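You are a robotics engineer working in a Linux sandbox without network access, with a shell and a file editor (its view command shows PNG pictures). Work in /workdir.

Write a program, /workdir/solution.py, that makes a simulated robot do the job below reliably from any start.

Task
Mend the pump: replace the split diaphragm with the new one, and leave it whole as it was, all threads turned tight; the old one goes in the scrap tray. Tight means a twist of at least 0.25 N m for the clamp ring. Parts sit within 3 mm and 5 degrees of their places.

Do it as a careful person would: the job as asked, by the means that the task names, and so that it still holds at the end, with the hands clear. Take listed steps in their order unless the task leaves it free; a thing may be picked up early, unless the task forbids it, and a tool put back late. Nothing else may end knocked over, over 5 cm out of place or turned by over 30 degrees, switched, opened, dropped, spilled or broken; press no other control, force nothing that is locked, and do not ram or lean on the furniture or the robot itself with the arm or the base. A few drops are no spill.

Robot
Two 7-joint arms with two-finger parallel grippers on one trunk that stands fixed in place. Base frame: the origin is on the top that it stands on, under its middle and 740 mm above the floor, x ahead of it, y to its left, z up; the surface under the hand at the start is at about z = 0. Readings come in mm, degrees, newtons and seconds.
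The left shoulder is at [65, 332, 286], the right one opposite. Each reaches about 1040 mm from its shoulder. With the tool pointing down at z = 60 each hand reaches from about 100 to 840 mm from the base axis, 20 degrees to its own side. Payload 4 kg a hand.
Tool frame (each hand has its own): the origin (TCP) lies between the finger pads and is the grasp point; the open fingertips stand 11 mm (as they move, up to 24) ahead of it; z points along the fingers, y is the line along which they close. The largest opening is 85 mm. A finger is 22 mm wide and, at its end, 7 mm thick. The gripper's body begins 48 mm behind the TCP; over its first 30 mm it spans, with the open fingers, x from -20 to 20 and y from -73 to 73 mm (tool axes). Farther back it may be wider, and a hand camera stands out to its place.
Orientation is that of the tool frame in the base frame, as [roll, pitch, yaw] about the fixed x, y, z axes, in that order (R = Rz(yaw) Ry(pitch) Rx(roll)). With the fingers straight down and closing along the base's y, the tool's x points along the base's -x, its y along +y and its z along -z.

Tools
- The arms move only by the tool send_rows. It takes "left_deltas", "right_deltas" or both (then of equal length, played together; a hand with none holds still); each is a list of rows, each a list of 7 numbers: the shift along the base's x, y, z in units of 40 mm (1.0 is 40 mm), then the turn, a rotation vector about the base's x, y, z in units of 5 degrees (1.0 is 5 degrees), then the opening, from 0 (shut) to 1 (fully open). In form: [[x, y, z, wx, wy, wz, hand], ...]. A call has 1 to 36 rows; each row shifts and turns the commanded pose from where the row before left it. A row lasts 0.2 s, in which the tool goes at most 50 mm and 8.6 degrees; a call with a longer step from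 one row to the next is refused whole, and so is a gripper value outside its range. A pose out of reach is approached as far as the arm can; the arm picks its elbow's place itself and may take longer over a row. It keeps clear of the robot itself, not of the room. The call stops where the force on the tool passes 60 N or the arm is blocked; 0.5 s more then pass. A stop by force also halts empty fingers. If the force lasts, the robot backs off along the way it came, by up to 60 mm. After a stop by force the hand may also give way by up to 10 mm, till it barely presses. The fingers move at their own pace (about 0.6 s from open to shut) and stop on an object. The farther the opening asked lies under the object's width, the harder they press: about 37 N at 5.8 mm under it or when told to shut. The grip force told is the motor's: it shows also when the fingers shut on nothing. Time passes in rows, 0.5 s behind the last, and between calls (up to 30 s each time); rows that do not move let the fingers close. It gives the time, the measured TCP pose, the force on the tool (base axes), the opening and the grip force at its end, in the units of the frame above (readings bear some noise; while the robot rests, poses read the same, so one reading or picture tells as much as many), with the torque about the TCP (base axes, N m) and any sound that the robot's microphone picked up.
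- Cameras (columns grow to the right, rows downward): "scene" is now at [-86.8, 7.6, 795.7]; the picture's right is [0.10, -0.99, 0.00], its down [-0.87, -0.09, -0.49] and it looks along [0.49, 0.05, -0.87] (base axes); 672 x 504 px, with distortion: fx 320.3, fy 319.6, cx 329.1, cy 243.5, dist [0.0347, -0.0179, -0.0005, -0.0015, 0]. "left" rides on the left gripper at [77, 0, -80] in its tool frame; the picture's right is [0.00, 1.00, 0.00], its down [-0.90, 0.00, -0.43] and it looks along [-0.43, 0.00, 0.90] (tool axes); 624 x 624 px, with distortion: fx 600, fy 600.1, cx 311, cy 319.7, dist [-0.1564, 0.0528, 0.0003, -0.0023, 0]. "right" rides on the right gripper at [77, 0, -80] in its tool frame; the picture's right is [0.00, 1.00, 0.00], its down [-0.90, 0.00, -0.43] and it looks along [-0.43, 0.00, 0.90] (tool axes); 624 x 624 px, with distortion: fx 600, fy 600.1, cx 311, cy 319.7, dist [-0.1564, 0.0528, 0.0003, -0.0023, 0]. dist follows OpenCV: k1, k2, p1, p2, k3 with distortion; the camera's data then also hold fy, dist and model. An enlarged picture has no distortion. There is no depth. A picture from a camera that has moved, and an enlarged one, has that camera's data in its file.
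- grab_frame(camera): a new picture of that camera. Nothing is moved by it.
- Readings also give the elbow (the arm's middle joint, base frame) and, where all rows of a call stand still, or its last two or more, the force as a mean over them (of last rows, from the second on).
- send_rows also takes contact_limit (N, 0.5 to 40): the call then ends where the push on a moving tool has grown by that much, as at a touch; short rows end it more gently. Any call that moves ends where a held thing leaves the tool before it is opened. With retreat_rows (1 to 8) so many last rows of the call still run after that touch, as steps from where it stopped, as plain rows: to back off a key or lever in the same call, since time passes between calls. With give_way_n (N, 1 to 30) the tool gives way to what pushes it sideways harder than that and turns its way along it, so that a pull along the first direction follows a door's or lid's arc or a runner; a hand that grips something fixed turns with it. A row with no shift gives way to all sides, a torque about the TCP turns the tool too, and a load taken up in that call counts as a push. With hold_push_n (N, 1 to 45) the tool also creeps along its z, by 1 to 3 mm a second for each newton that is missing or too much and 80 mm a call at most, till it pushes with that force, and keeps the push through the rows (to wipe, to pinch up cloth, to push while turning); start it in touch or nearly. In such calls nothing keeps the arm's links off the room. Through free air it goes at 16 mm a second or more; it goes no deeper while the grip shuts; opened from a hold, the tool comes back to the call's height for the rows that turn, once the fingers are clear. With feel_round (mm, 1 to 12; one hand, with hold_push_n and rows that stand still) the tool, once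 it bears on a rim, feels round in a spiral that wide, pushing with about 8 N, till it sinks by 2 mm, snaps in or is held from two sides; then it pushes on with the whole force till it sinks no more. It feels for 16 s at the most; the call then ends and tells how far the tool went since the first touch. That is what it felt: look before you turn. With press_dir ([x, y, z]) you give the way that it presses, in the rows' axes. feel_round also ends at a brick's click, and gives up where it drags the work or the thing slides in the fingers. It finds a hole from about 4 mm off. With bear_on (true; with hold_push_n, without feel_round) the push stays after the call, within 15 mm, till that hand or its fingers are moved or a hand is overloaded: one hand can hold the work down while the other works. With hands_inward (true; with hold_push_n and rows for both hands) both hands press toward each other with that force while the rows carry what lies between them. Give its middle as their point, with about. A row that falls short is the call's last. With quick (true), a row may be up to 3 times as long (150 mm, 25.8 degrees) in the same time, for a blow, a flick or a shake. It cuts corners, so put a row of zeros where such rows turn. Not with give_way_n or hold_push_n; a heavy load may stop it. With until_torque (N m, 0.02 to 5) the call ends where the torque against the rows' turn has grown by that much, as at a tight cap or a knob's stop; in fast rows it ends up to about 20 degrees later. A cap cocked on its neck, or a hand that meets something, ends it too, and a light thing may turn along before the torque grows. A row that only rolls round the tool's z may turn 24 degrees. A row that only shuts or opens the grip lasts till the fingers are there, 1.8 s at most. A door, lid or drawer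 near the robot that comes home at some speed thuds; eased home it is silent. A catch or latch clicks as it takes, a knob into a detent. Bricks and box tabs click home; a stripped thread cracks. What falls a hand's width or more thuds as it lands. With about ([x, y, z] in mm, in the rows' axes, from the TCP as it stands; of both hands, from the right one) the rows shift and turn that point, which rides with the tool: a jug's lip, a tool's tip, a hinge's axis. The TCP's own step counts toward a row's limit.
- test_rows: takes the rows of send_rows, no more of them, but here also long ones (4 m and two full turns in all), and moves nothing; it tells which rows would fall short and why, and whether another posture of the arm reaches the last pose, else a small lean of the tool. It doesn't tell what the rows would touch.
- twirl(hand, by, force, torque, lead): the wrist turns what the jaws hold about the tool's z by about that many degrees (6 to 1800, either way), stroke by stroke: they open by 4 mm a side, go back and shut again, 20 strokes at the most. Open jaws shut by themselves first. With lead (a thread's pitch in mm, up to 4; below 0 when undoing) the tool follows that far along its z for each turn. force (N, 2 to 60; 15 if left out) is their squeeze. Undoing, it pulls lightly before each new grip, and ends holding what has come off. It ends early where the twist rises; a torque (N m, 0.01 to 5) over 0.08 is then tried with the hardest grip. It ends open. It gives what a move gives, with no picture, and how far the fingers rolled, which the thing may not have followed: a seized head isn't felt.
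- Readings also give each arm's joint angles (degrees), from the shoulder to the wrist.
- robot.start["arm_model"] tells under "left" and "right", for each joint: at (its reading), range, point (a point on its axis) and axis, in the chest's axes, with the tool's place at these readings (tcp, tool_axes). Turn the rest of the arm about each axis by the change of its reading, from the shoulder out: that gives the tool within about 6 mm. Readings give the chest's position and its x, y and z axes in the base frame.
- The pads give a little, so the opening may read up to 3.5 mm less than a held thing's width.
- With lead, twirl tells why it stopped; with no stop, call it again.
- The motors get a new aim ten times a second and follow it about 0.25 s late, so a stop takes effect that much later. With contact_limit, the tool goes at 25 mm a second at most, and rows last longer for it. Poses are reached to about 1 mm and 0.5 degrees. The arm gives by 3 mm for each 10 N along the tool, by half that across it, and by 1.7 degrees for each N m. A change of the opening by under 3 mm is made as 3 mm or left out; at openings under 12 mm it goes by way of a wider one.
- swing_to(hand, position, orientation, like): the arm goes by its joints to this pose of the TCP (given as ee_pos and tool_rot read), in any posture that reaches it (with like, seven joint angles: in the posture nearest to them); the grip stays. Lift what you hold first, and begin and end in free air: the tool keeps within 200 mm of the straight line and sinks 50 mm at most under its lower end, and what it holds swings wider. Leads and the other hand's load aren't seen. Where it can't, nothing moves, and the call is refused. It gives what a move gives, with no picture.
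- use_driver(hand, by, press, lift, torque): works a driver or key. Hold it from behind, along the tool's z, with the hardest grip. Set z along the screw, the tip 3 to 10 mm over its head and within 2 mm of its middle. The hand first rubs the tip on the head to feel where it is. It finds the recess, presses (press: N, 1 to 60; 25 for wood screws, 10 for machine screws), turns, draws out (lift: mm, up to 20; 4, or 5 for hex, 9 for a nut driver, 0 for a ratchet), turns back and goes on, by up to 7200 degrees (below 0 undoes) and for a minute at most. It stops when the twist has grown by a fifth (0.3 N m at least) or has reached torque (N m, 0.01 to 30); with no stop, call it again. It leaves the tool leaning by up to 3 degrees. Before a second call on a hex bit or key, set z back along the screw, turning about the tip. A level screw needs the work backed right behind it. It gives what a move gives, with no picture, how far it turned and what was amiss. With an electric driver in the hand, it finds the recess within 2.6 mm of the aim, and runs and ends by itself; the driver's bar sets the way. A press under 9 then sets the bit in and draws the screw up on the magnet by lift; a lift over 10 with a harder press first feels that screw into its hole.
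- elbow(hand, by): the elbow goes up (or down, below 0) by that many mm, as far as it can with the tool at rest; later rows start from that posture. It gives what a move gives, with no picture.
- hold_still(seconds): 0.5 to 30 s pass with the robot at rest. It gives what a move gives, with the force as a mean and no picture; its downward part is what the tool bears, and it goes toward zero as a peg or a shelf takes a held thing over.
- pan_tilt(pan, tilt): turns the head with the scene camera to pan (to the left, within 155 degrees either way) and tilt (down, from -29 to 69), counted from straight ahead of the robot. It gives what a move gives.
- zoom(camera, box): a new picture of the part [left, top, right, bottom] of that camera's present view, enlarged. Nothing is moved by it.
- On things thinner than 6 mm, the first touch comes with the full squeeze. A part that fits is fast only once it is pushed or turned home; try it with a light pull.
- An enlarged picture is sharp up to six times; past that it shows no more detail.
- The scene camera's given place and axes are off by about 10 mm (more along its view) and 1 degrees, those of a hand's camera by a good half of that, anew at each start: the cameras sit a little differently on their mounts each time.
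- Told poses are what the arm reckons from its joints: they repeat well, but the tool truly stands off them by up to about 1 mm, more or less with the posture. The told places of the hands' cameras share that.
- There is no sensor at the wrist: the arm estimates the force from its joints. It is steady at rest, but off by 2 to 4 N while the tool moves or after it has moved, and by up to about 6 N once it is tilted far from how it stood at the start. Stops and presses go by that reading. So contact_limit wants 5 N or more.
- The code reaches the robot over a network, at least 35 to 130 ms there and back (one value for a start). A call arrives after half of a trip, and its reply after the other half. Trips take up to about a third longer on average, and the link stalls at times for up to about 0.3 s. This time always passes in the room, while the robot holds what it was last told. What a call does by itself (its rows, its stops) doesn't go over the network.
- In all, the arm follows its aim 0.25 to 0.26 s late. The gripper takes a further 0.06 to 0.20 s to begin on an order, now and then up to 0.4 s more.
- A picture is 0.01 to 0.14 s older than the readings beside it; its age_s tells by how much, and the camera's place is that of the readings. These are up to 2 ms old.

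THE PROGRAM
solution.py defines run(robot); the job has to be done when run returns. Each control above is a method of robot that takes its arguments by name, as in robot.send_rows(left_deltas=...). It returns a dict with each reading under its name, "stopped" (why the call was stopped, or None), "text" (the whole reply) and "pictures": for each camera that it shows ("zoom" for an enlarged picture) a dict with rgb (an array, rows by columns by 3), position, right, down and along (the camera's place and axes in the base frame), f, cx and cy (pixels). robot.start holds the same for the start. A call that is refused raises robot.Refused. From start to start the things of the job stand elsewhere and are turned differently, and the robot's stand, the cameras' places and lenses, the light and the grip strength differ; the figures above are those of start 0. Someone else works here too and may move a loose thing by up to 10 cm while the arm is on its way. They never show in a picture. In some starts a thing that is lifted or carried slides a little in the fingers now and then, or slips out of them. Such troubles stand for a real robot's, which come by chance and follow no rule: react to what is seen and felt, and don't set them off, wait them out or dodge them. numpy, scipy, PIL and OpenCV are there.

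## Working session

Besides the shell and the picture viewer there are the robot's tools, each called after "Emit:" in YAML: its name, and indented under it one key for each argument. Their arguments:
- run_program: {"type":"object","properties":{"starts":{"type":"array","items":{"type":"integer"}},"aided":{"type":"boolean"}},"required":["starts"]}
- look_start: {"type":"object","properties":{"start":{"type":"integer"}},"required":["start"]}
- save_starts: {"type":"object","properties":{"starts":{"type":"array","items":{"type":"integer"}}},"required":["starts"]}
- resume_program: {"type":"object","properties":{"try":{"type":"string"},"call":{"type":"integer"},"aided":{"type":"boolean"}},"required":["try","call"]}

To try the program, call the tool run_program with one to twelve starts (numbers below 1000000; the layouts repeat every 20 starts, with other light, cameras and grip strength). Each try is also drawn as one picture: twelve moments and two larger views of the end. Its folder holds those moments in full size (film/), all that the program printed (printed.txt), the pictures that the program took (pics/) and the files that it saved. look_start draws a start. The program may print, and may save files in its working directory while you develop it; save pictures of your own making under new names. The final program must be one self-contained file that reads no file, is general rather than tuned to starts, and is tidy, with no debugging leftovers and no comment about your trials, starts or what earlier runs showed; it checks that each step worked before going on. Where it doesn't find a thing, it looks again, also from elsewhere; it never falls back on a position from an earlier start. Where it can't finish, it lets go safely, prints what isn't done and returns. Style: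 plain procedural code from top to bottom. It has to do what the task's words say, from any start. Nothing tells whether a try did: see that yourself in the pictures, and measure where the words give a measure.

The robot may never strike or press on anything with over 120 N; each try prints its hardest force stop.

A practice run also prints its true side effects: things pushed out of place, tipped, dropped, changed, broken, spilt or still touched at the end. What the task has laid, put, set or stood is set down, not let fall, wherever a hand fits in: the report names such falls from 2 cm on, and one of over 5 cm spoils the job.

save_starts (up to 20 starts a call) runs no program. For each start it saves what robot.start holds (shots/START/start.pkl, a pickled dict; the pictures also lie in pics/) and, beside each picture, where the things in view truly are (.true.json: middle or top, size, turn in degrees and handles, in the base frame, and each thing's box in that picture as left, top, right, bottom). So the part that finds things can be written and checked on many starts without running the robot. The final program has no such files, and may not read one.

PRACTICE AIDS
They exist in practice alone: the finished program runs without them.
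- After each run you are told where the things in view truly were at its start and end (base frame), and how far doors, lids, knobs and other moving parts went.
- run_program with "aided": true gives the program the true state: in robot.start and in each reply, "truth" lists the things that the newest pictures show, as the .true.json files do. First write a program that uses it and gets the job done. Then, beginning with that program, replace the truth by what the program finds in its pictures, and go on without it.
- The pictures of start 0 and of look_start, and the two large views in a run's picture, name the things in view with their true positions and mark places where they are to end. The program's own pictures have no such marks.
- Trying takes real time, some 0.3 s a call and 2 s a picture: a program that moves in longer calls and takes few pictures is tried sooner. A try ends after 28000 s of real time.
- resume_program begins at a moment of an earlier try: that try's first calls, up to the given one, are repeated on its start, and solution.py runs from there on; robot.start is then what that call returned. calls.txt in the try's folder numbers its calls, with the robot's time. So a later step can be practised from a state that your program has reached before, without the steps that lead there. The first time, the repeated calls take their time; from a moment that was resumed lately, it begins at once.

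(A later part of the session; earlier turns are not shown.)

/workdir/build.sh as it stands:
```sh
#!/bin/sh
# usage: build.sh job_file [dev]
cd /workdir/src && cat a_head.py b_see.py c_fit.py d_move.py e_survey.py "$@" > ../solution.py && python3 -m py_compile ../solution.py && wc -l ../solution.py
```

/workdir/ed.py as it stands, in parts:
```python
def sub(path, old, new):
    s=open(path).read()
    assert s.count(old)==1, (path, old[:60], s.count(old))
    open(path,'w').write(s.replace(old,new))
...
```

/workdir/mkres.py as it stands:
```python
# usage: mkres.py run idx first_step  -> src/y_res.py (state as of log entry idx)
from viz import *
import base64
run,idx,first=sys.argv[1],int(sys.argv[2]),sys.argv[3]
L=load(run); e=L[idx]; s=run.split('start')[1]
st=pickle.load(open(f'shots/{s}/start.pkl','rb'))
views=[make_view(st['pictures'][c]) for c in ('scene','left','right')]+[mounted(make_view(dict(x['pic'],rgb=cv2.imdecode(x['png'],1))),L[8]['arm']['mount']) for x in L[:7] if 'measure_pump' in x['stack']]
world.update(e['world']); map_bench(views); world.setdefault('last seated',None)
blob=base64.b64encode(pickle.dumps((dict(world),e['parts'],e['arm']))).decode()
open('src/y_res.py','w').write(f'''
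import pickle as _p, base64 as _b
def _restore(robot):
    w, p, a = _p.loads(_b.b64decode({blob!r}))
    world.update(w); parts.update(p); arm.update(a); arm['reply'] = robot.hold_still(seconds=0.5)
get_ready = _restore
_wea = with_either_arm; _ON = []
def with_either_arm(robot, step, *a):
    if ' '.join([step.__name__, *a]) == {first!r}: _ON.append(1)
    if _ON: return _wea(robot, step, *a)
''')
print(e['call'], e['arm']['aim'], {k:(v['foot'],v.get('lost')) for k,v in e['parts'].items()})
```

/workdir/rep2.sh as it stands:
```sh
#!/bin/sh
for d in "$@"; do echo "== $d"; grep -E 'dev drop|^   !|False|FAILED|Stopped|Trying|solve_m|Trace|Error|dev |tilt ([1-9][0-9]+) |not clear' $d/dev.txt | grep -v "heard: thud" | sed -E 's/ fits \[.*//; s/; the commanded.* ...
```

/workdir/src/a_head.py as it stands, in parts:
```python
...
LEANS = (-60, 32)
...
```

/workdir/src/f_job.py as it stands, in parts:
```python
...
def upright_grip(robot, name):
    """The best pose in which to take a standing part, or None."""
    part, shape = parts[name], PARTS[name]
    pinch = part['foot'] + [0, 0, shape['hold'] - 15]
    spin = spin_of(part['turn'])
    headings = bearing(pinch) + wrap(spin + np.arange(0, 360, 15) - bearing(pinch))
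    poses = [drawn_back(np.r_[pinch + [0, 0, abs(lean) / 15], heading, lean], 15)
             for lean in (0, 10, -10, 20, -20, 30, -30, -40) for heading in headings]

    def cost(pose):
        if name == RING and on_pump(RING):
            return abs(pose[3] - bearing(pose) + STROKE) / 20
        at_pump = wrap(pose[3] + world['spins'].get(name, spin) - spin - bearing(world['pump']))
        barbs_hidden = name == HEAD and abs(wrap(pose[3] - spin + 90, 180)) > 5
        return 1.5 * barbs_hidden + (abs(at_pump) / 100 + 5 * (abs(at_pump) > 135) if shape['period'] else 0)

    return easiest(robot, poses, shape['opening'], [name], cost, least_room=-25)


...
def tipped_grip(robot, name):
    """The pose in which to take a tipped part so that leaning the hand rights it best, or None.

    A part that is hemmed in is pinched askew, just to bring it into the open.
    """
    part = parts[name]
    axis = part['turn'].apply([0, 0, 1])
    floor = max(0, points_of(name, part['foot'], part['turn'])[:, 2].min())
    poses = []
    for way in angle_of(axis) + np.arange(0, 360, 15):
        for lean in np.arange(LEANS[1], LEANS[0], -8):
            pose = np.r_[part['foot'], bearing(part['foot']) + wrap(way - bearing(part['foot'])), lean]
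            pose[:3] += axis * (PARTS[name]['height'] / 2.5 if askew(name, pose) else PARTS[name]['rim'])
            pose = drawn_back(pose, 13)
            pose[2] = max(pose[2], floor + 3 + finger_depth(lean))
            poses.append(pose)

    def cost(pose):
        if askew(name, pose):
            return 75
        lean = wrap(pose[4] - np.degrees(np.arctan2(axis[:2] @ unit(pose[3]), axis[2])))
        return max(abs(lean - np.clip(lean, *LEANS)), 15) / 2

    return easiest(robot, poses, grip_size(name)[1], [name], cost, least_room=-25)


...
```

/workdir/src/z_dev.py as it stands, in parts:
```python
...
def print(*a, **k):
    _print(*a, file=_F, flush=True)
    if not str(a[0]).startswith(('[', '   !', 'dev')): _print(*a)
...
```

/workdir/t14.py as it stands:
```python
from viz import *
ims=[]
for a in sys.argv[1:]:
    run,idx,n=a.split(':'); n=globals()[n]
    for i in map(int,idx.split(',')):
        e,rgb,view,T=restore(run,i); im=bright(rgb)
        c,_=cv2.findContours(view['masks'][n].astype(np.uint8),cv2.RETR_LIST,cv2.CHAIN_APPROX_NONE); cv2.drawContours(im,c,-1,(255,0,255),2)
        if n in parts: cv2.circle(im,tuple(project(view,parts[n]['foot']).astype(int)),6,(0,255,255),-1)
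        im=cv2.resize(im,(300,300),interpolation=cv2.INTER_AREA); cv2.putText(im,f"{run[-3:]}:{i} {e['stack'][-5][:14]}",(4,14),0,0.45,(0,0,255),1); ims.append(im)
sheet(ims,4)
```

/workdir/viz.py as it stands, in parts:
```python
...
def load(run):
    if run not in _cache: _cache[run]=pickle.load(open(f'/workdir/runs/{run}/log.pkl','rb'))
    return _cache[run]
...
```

```bash
cd /workdir; cat > p1.py <<'E'
from ed import *
sub(F,"for lean in (0, 10, -10, 20, -20, 30, -30, -40) for heading in headings]","for lean in (0, 10, -10, 20, -20, 30, -30, 40, -40) for heading in headings]")
sub(F,"        for lean in np.arange(LEANS[1], LEANS[0], -8):","        for lean in np.arange(LEANS[1] + 8, LEANS[0], -8):")
sub(F,"        return max(abs(lean - np.clip(lean, *LEANS)), 15) / 2","        return max(abs(lean - np.clip(lean, *LEANS)), 15) / 2 + 10 * (pose[4] > LEANS[1])")
E
python3 p1.py; python3 mkres.py 030_start421 35 "put_in pump head"; grep -n "^25[0-9] " runs/030_start421/calls.txt; ./build.sh f_job.py y_res.py z_dev.py
```

```text
255 [ 275.5 -227.6  133.    11.4    0. ] {'scrap tray': (array([234.1, -21.2,   0. ]), None), 'new diaphragm': (array([ 403.3, -233.7,   88. ]), None), 'split diaphragm': (array([233.8, -22. ,   4. ]), None), 'valve block': (array([ 403.2, -233.7,   92. ]), None), 'pump head': (array([ 125.9, -301.8,    0. ]), None), 'clamp ring': (array([ 360.4, -380.4,    0. ]), None)}
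250:250 340.0 s send_rows
251:251 340.1 s grab_frame
252:252 340.2 s test_rows
253:253 340.3 s test_rows
254:254 342.3 s send_rows
255:255 342.3 s grab_frame
256:256 346.1 s send_rows
257:257 347.3 s send_rows
258:258 348.2 s send_rows
259:259 349.2 s send_rows
1683 ../solution.py
```

Emit:
resume_program:
  try: "030_start421"
  call: 255
  aided: true

```text
start 421: the program ran to its end; ended at 1321 s after 1827 calls; force stops 0; side effects: none; picture: runs/032_start421/film.png
truly, at the start (base frame, mm): new diaphragm middle [537.0, -424.0, 10.0], turned 16.0 degrees; pump head middle [403.0, -233.0, 123.0], turned -45.0 degrees; clamp ring middle [403.0, -233.0, 101.0], turned -45.0 degrees; scrap tray inside top [233.0, -21.0, 4.0], turned -45.0 degrees; pump leaflet middle [500.0, -30.0, 133.0], turned -40.0 degrees; scrap tray middle [233.0, -21.0, 13.0], turned -45.0 degrees
truly, at the end (base frame, mm): valve block middle [403.0, -233.0, 104.0], turned -45.0 degrees; pump head middle [403.0, -233.0, 123.0], turned -46.0 degrees; clamp ring middle [403.0, -233.0, 101.0], turned 62.0 degrees; split diaphragm middle [233.0, -20.0, 14.0], turned -44.0 degrees; scrap tray inside top [233.0, -20.0, 4.0], turned -46.0 degrees; pump leaflet middle [500.0, -30.0, 133.0], turned -40.0 degrees; scrap tray middle [233.0, -20.0, 13.0], turned -46.0 degrees
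Trying again: the pump head was not found.
Trying again: the pump head was not found.
The pump is mended.
calls 1827 pics 133 clock 1320.8 real 1709
```

```bash
cd /workdir; grep -v turn_ring runs/032_start421/dev.txt | grep -v '^\[test\]' | sed -E 's/ +/ /g; s/ j \[.*//; s/; the commanded.*//' | cut -c1-190 | head -50
```

```text
[17|3] look_from_all_sides pump head False fits [(0.34, 0.0, 40), (0.18, 0.0, 60), (0.51, 0.0, 106), (0.51, 0.0, 106), (0.26, 0.0, 129), (0.3, 0.0, 138)]
[17|3] look_closely pump head FAILED
[37|8] look_from_all_sides pump head False fits [(0.34, 0.0, 39), (0.15, 0.0, 49), (0.44, 0.0, 105), (0.44, 0.0, 105), (0.26, 0.0, 125), (0.27, 0.0, 139)]
[37|8] look_closely pump head FAILED
[57|13] look_from_all_sides pump head False fits [(0.3, 0.0, 38), (0.25, 0.0, 51), (0.45, 0.0, 104), (0.45, 0.0, 104), (0.28, 0.0, 130), (0.28, 0.0, 140)]
[57|13] look_closely pump head FAILED
[71|17] look_closely pump head FAILED
[80|20] look_closely pump head FAILED
[89|23] look_closely pump head FAILED
[99|26] look_closely pump head FAILED
 ! 104 send_rows ['right hand out of reach, approached as far as the arm can: row 12 (row 12: joint 6, 7 at its end (1 is at the shoulder); short by 1.0 mm and 8.0 degre']
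[104|26] travel False [-168.2 -360.7 250. -173. 0. ] from [-170. -330.7 250. -99.5 0. ]
[120|30] look_closely pump head FAILED
[150|38] look_closely pump head FAILED
[209|42] look_closely pump head FAILED
[223|44] look_closely pump head FAILED
Trying again: the pump head was not found.
[402|56] untwist_arm right [ 703.9 -338.5 305. 134.4 0. ]
[404|56] park right [ 255.9 -522.9 390. 90. 0. ]
[404|56] untwist_arm left [ 309.1 217.8 390. -160.3 -0.2]
[425|63] solve_mount n=7 bolts=[4, 3, 3, 3, 4, 3, 3] [ 1.22 -0.25 -4.97 0.07 -0.1 -0.49 404.12 -233. 135.05] err 0.15 truth [129.0, -301.0, 21.0] -168.0
[473|67] look_closely pump head FAILED
[550|70] look_closely pump head FAILED
[683|72] look_closely pump head FAILED
[820|74] look_closely pump head FAILED
[907|78] look_closely pump head FAILED
[976|81] look_closely pump head FAILED
[985|84] look_closely pump head FAILED
[1057|86] look_closely pump head FAILED
[1236|89] look_closely pump head FAILED
 !stop 1246 stopped in row 13 (left hand): the arm was blocked (forearm on something outside)
[1246|90] travel False [192.8 134.8 250. -57.1 0. ] from [170.5 122.2 250. -52. 0. ]
 !stop 1249 stopped in row 6 (left hand): the arm was blocked (forearm on something outside)
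[1249|90] travel False [340. 0. 250. -50.4 0. ] from [216.4 89.1 250. -49.8 0. ]
[1382|91] look_closely pump head FAILED
 !stop 1393 stopped in row 22 (left hand): the arm was blocked (upper arm on something outside)
[1393|93] travel False [340. 170. 250. -30.5 0. ] from [340. 162.2 325. -32.3 0. ]
[1524|95] look_closely pump head FAILED
[1592|96] look_closely pump head FAILED
Trying again: the pump head was not found.
[1608|99] untwist_arm left [560. -72. 305. 50.8 0. ]
[1610|99] park left [286.2 177.1 390. 55. 0. ]
[1612|99] untwist_arm right [ 255.9 -522.8 390.2 90. -0. ]
[1633|106] solve_mount n=7 bolts=[4, 3, 5, 3, 4, 3, 3] [ -3.38 2.21 11.15 0.12 -0.71 -0.01 403.34 -234.08 135.11] err 0.08 truth [129.0, -301.0, 21.0] -168.0
[1654|111] look_from_all_sides pump head False fits [(0.16, 0.0, 38), (0.67, 0.0, 69), (0.26, 0.0, 83), (0.25, 0.0, 114), (0.27, 0.0, 132), (0.38, 0.0, 170)]
[1654|111] look_closely pump head FAILED
[1674|116] look_from_all_sides pump head True fits [(0.17, 0.0, 10), (0.14, 0.0, 59), (0.93, 0.0, 101), (0.35, 0.0, 114), (0.26, 0.0, 123), (0.31, 0.0, 160)]
[1674|116] locate pump head [ 134.2 -323.1 25.6] tilt 101 fit 0.93 m0.0 | err [-1.1 -0.4 0.3] spin -3.7 T tilt 98 z -16.0 yaw -168.0
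[1680|116] close_on True 48 gap 22.2 26.1
[1680|116] grasp pump head True aim [ 137.2 -303.4 32.1 16.2 40. ] gap 22.2 26.1
```

```bash
cd /workdir; python3 t14.py 032_start421:0,1,2,3,5,6,7,8,113,114,115,116:HEAD; grep -v turn_ring runs/032_start421/dev.txt | grep -v '^\[test\]' | sed -E 's/ +/ /g; s/ j \[.*//; s/; the commanded.*//; s/ fits \[.*//' | cut -c1-150 | sed -n '51,64p'
```

```text
[1687|116] lower pump head True foot [ 128.3 -110.3 18.8] F [ 1.8 -0.9 2.6] at [-0.9 0.4]
[1689|116] set_down True pose [ 532.3 -356.4 32.6 89. -60. ]
[1710|121] look_from_all_sides pump head True
[1710|121] locate pump head [ 548.5 -354.7 25.8] tilt 98 fit 0.90 m0.0 | err [ 0.3 -0.8 1.5] spin 0.8 T tilt 99 z -13.0 yaw 28.0
[1717|121] grasp pump head True aim [ 540.6 -347.8 37.3 139.2 16. ] gap 48.4 25.4
[1722|121] lower pump head True foot [ 108. -114.7 10.6] F [2. 0.1 0.4] at [-0.6 -0.4]
[1724|121] set_down True pose [ 514.2 -357. 22.9 104. -60. ]
[1729|122] locate pump head [ 505.4 -336.6 0. ] tilt 0 fit 1.00 m1.0 | err [ 0.4 -1.6 0. ] spin 0.2 T tilt 0 z 0.0 yaw 86.0
[1733|123] locate valve block [ 402.8 -234. 92. ] tilt 0 fit 1.00 m1.0 | err [-1.2 -1. -0.5] spin 0.3 T tilt 0 z 92.0 yaw -45.0
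[1737|124] locate pump head [ 504.8 -336.4 0. ] tilt 0 fit 1.00 m1.0 | err [-0.2 -1.4 0. ] spin 0.3 T tilt 0 z 0.0 yaw 86.0
[1743|124] grasp pump head True aim [ 504.8 -336.4 29. 56.3 0. ] gap 42.1 25.7
[1747|125] check_load pump head True [ 1.5 0.2 29. ] tilt 0.2
[1749|125] lower pump head True foot [ -0.9 0. 100.2] F [-0.5 0.4 1. ] at [-0.9 0.2]
[1756|126] locate pump head [ 402.1 -234.6 100. ] tilt 0 fit 0.88 m1.0 | err [-0.9 -1.6 0. ] spin 0.4 T tilt 0 z 100.0 yaw -46.0
```

View /workdir/v/a.png

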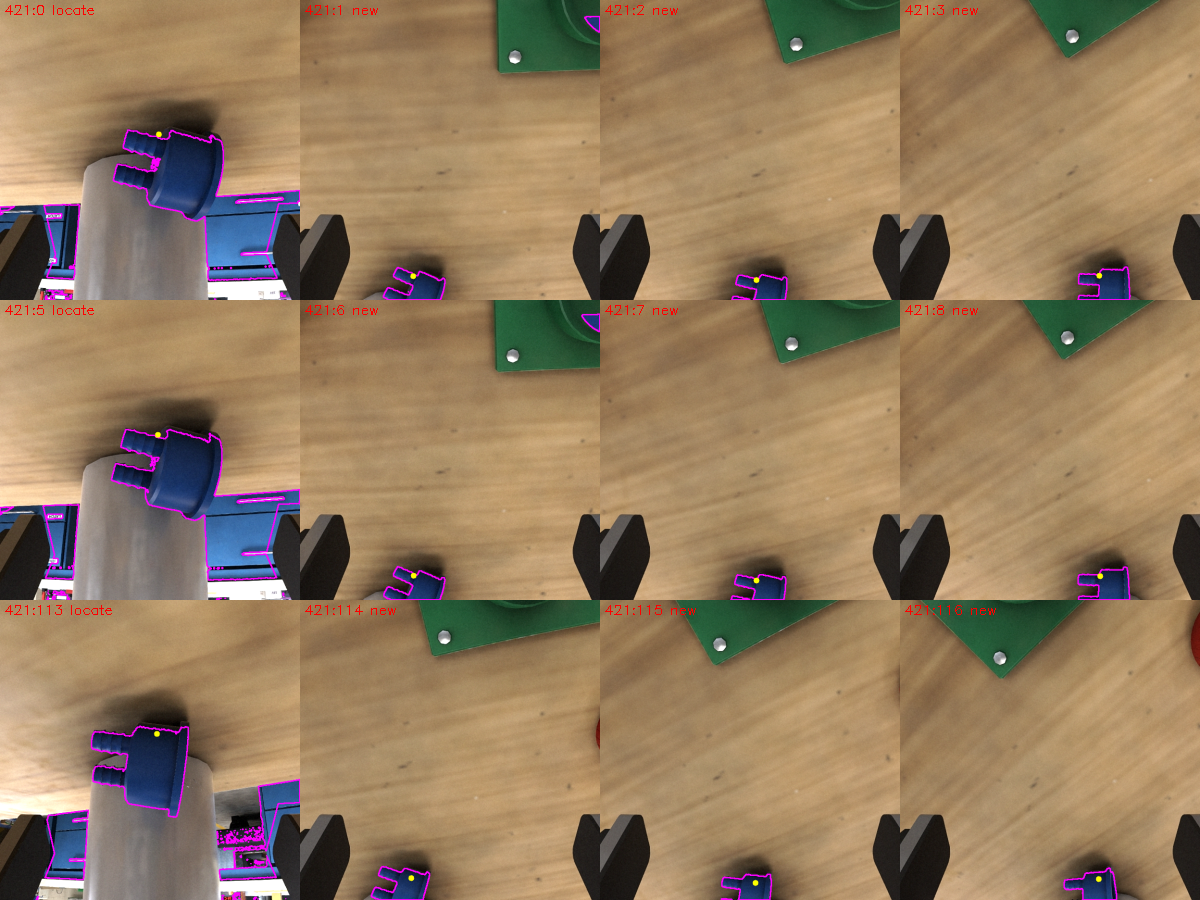

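```bash
cd /workdir; cat > t15.py <<'E'
from viz import *
L=load('032_start421') if 0 else None
E
ls -la runs/032_start421/log.pkl; python3 - <<'E'
import pickle, numpy as np
np.set_printoptions(precision=0, suppress=True, linewidth=200)
L=pickle.load(open('/workdir/runs/032_start421/log.pkl','rb'))
n=np.array([1,1])/2**.5; wall=np.array([403,-233])@n+420
for i in range(57,100):
    e=L[i]; r=e['arm']['reply']; s=e['arm']['side']
    if i%2==0 or 86<i<96: print(i,e['call'],s,e['arm']['aim'],np.array(r[s+'_joint angles']),'elbow to wall',round(wall-np.array(r[s+'_elbow'][:2])@n), np.array(r[s+'_elbow']))
E
```

```text
-rw-r--r-- 1 agent agent 71711929 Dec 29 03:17 runs/032_start421/log.pkl
58 410 left [ 430. -256.  215. -129.    0.] [ 58.  68.  -1.   7.   1. 105.  72.] elbow to wall 344 [274.   4. 445.]
60 416 left [ 423. -256.  205.   11.    0.] [ 61.  64.  19.  19. -17.  98. -66.] elbow to wall 363 [249.   2. 471.]
62 422 left [ 403. -234.  175.   31.    0.] [ 65.  56.  22.  41. -18.  85. -82.] elbow to wall 382 [212.  12. 516.]
64 429 left [  70.   -9.  250. -134.    0.] [ 74.   9. -16. 109.   3.  63.  43.] elbow to wall 289 [ 83. 272. 702.]
66 469 left [ -0.   0. 250. -41.   0.] [ 99.   8.  -1. 110.   0.  63. -59.] elbow to wall 306 [ 57. 274. 703.]
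68 480 left [ -0.   0. 250. -41.   0.] [102.   8.   2. 110.  -0.  63. -59.] elbow to wall 308 [ 54. 275. 703.]
70 550 left [ 25.  90. 140.  21.   0.] [ 109.    7.   13.  136.   -3.   36. -115.] elbow to wall 312 [ 47. 276. 703.]
72 563 left [ -0.   0. 250. -41.   0.] [101.   8.   1. 110.  -0.  63. -59.] elbow to wall 308 [ 55. 274. 703.]
74 700 left [ -0.   0. 250. -41.   0.] [101.   8.   1. 110.  -0.  63. -59.] elbow to wall 308 [ 55. 274. 703.]
76 830 left [  -0. -170.  250. -127.    0.] [95. 29. -4. 78.  2. 73. 29.] elbow to wall 417 [ 49. 125. 653.]
78 840 left [ 170. -170.  250.  -78.    0.] [83. 30. 10. 77. -5. 73.  5.] elbow to wall 391 [ 90. 121. 650.]
80 912 left [ 170. -170.  250.  -78.    0.] [83. 30. 10. 77. -5. 73.  5.] elbow to wall 391 [ 90. 121. 650.]
82 980 left [ 170. -170.  250.  -78.    0.] [84. 30. 11. 77. -6. 73.  6.] elbow to wall 393 [ 87. 121. 650.]
84 985 left [ 370. -182.   84.  -28.    0.] [ 69.  52.  21.  70. -19.  62. -18.] elbow to wall 394 [184.  22. 544.]
86 990 left [ 170. -170.  250.  -78.    0.] [83. 30. 10. 77. -5. 73.  5.] elbow to wall 390 [ 90. 122. 650.]
87 1069 left [ -22.  114.  250. -217.    0.] [ 83.  -7. -24. 123.  -3.  63. 112.] elbow to wall 228 [ 60. 382. 703.]
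88 1168 left [ 38.  10. 140. -35.   0.] [102.  16.  10. 124.  -4.  40. -54.] elbow to wall 360 [ 42. 213. 690.]
89 1236 left [ 42.  40. 140. -20.   0.] [  39.   37.  -79.  127.   46.   55. -126.] elbow to wall 227 [260. 183. 626.]
90 1243 left [-22. 114. 250. -22.   0.] [  22.   24. -111.  122.   24.   69. -122.] elbow to wall 188 [219. 279. 672.]
91 1256 left [-170. -170.  250.  -85.    0.] [ 85.  59. -86.  66.  61.  99. -67.] elbow to wall 485 [104. -26. 506.]
92 1386 left [-170. -170.  250. -100.    0.] [ 85.  60. -88.  66.  63. 100. -52.] elbow to wall 488 [105. -31. 498.]
93 1390 left [ 340. -170.  250.  -91.    0.] [ 33.  62. -89.  60.  65. 102.  -4.] elbow to wall 178 [375. 137. 487.]
94 1456 left [ 164. -299.  250.   54.    0.] [  80.   50.    0.   39.   -1.   91. -134.] elbow to wall 448 [119.  12. 555.]
95 1460 left [ 307. -259.  250.   67.    0.] [  68.   50.    4.   38.   -3.   91. -133.] elbow to wall 387 [186.  31. 554.]
96 1528 left [ 307. -259.  250.   67.    0.] [  68.   50.    4.   39.   -3.   91. -133.] elbow to wall 386 [186.  32. 555.]
98 1600 left [ 489. -146.  250.   87.    0.] [  50.   51.    8.   38.   -6.   92. -132.] elbow to wall 288 [273.  83. 552.]
```

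```bash
cd /workdir; ls; ls src; wc -l src/*.py; cat build.sh; cat src/a_head.py
```

```text
__pycache__
build.sh
cal0.py
col0.py
dims.py
ed.py
exp.py
exp_head.py
fk.py
leaf0.py
lib.py
logmont.py
mkres.py
mont.py
p1.py
pics
rep.sh
rep2.sh
runs
shots
solution.py
solution_dev_backup.py
src
src_v1
src_v2
src_v3
start0
t10.py
t11.py
t12.py
t13.py
t14.py
t15.py
t16.py
t17.py
t18.py
t19.py
t2.py
t3.py
t4.py
t5.py
t6.py
t7.py
t8.py
t9.py
t_fit.py
t_survey.py
truth.py
v
viz.py
a_head.py
b_see.py
c_fit.py
d_move.py
e_survey.py
f_job.py
x_cal.py
y_res.py
z_dev.py
    92 src/a_head.py
   197 src/b_see.py
   185 src/c_fit.py
   286 src/d_move.py
   182 src/e_survey.py
   616 src/f_job.py
     3 src/x_cal.py
    10 src/y_res.py
   115 src/z_dev.py
  1686 total
#!/bin/sh
# usage: build.sh job_file [dev]
cd /workdir/src && cat a_head.py b_see.py c_fit.py d_move.py e_survey.py "$@" > ../solution.py && python3 -m py_compile ../solution.py && wc -l ../solution.py
"""Mend the pump: take it apart, swap the diaphragm, and put it together again.

One arm does the job and the other is drawn out of its way. Lengths are in mm and angles
in degrees, in the base frame. A pose of the hand is [x, y, z, heading, lean]: the heading
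is the side that its camera is on, and the lean tips the wrist toward that side. A part is
told by its foot (the middle of its underside) and its turn.
"""
import cv2
import numpy as np
from scipy import ndimage
from scipy.optimize import least_squares
from scipy.spatial.transform import Rotation

RING, HEAD, BLOCK, TRAY = 'clamp ring', 'pump head', 'valve block', 'scrap tray'
OLD, NEW = 'split diaphragm', 'new diaphragm'
UNDER = {BLOCK: NEW, HEAD: BLOCK, RING: HEAD}
SELF = "the robot's own body"

# pieces: convex solids, each spanned by level circles (radius, height, x, y); bore: circles
# that one sees through; marks: dark spots on top; period: the turn after which it looks the same.
# width: between the pads; opening: to pass the fingers round it; hold: the TCP above the foot.
# rim: where along its axis a tipped part is pinched.
# seat, entry: the foot's height when it is home in the pump, and when it begins to go in.
DIAPHRAGM = dict(pieces=[[(20.3, 0), (20.3, 3)], [(6, 0), (6, 20)]], bore=[], marks=[], period=0,
                 radius=20.5, height=20, width=12, opening=19, hold=32, rim=1.5, seat=88, entry=100)
PARTS = {
    RING: dict(pieces=[[(29, 0), (29, 17), (28.6, 18)]], bore=[(21.8, 18), (21.8, 13), (25.4, 0)], marks=[], period=0,
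               radius=29, height=18, width=58, opening=74, hold=22, rim=9, seat=98.6, entry=146),
    HEAD: dict(pieces=[[(24, 0), (24, 4.7)], [(21.1, 0), (21.1, 23.5), (20, 25.2)]]
               + [[(4.8, 20, x), (4.8, 43, x), (4.3, 46, x)] for x in (-10.5, 10.5)],
               bore=[], marks=[(10.5, 0, 46), (-10.5, 0, 46)], period=180,
               radius=24, height=46, width=42, opening=62, hold=29, rim=7, seat=100, entry=115),
    BLOCK: dict(pieces=[[(20.5, 0), (20.5, 8)], [(17.5, 0), (17.5, 21), (16.5, 23)]], bore=[],
                marks=[(10.5 * np.cos(a), 10.5 * np.sin(a), 23) for a in np.radians(range(0, 360, 72))], period=72,
                radius=20.5, height=23, width=35, opening=55, hold=33.5, rim=8, seat=92, entry=108),
    OLD: DIAPHRAGM,
    NEW: DIAPHRAGM,
    TRAY: dict(pieces=[[(radius, height, x, y) for radius, height in ((7, 0), (10, 23), (9, 26))
                        for x in (-55, 55) for y in (-40, 40)]],
               bore=[], marks=[], period=180, radius=78, height=26),
}
TRAY_FLOOR = 4
BORE_RADIUS, BORE_RIM = 21.5, 100
BOLTS = np.array([(x, y, 10) for x in (-54, 54) for y in (-39, 39)], float)
THREAD_PITCH = 2
RING_TIGHT_FOOT, HEAD_TOP = 92, 146
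TIGHT_TORQUE = 0.25
LEAFLET_HALF_WIDTH, LEAFLET_DEPTH, LEAFLET_TOP, LEAFLET_LEAN = 210, 193, 265, np.radians(30)

SHOULDERS = {'left': np.array([65, 332, 286]), 'right': np.array([65, -332, 286])}
UPPER_ARM, FOREARM, WRIST_LENGTH = 420.8, 314.3, 309.5
REACH = (255, 705)
MOST_TWIST = 145
LEANS = (-60, 32)
STROKE = 120
TRIES = 8

arm = {}    # the working hand: its side, aim, opening, last reading and camera mount
world = {}  # what has been found: pump, leaflet, wall, bare bench
parts = {}  # each part's foot and turn where it was last seen


class GiveUp(Exception):
    """The job can't go on; the text tells why."""


# ---------------------------------------------------------------- geometry

def unit(angle):
    return np.array([np.cos(np.radians(angle)), np.sin(np.radians(angle))])


def angle_of(vector):
    return np.degrees(np.arctan2(vector[1], vector[0]))


def wrap(angle, period=360):
    return (angle + period / 2) % period - period / 2


def about_z(angle):
    return Rotation.from_euler('z', angle, degrees=True)


def circle(radius, height, x=0, y=0):
    return np.column_stack([unit(np.arange(0, 360, 7.5)).T * radius + [x, y], np.full(48, height)])


def distance(a, b):
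    return np.linalg.norm(np.asarray(a)[..., :2] - np.asarray(b)[..., :2], axis=-1)
```

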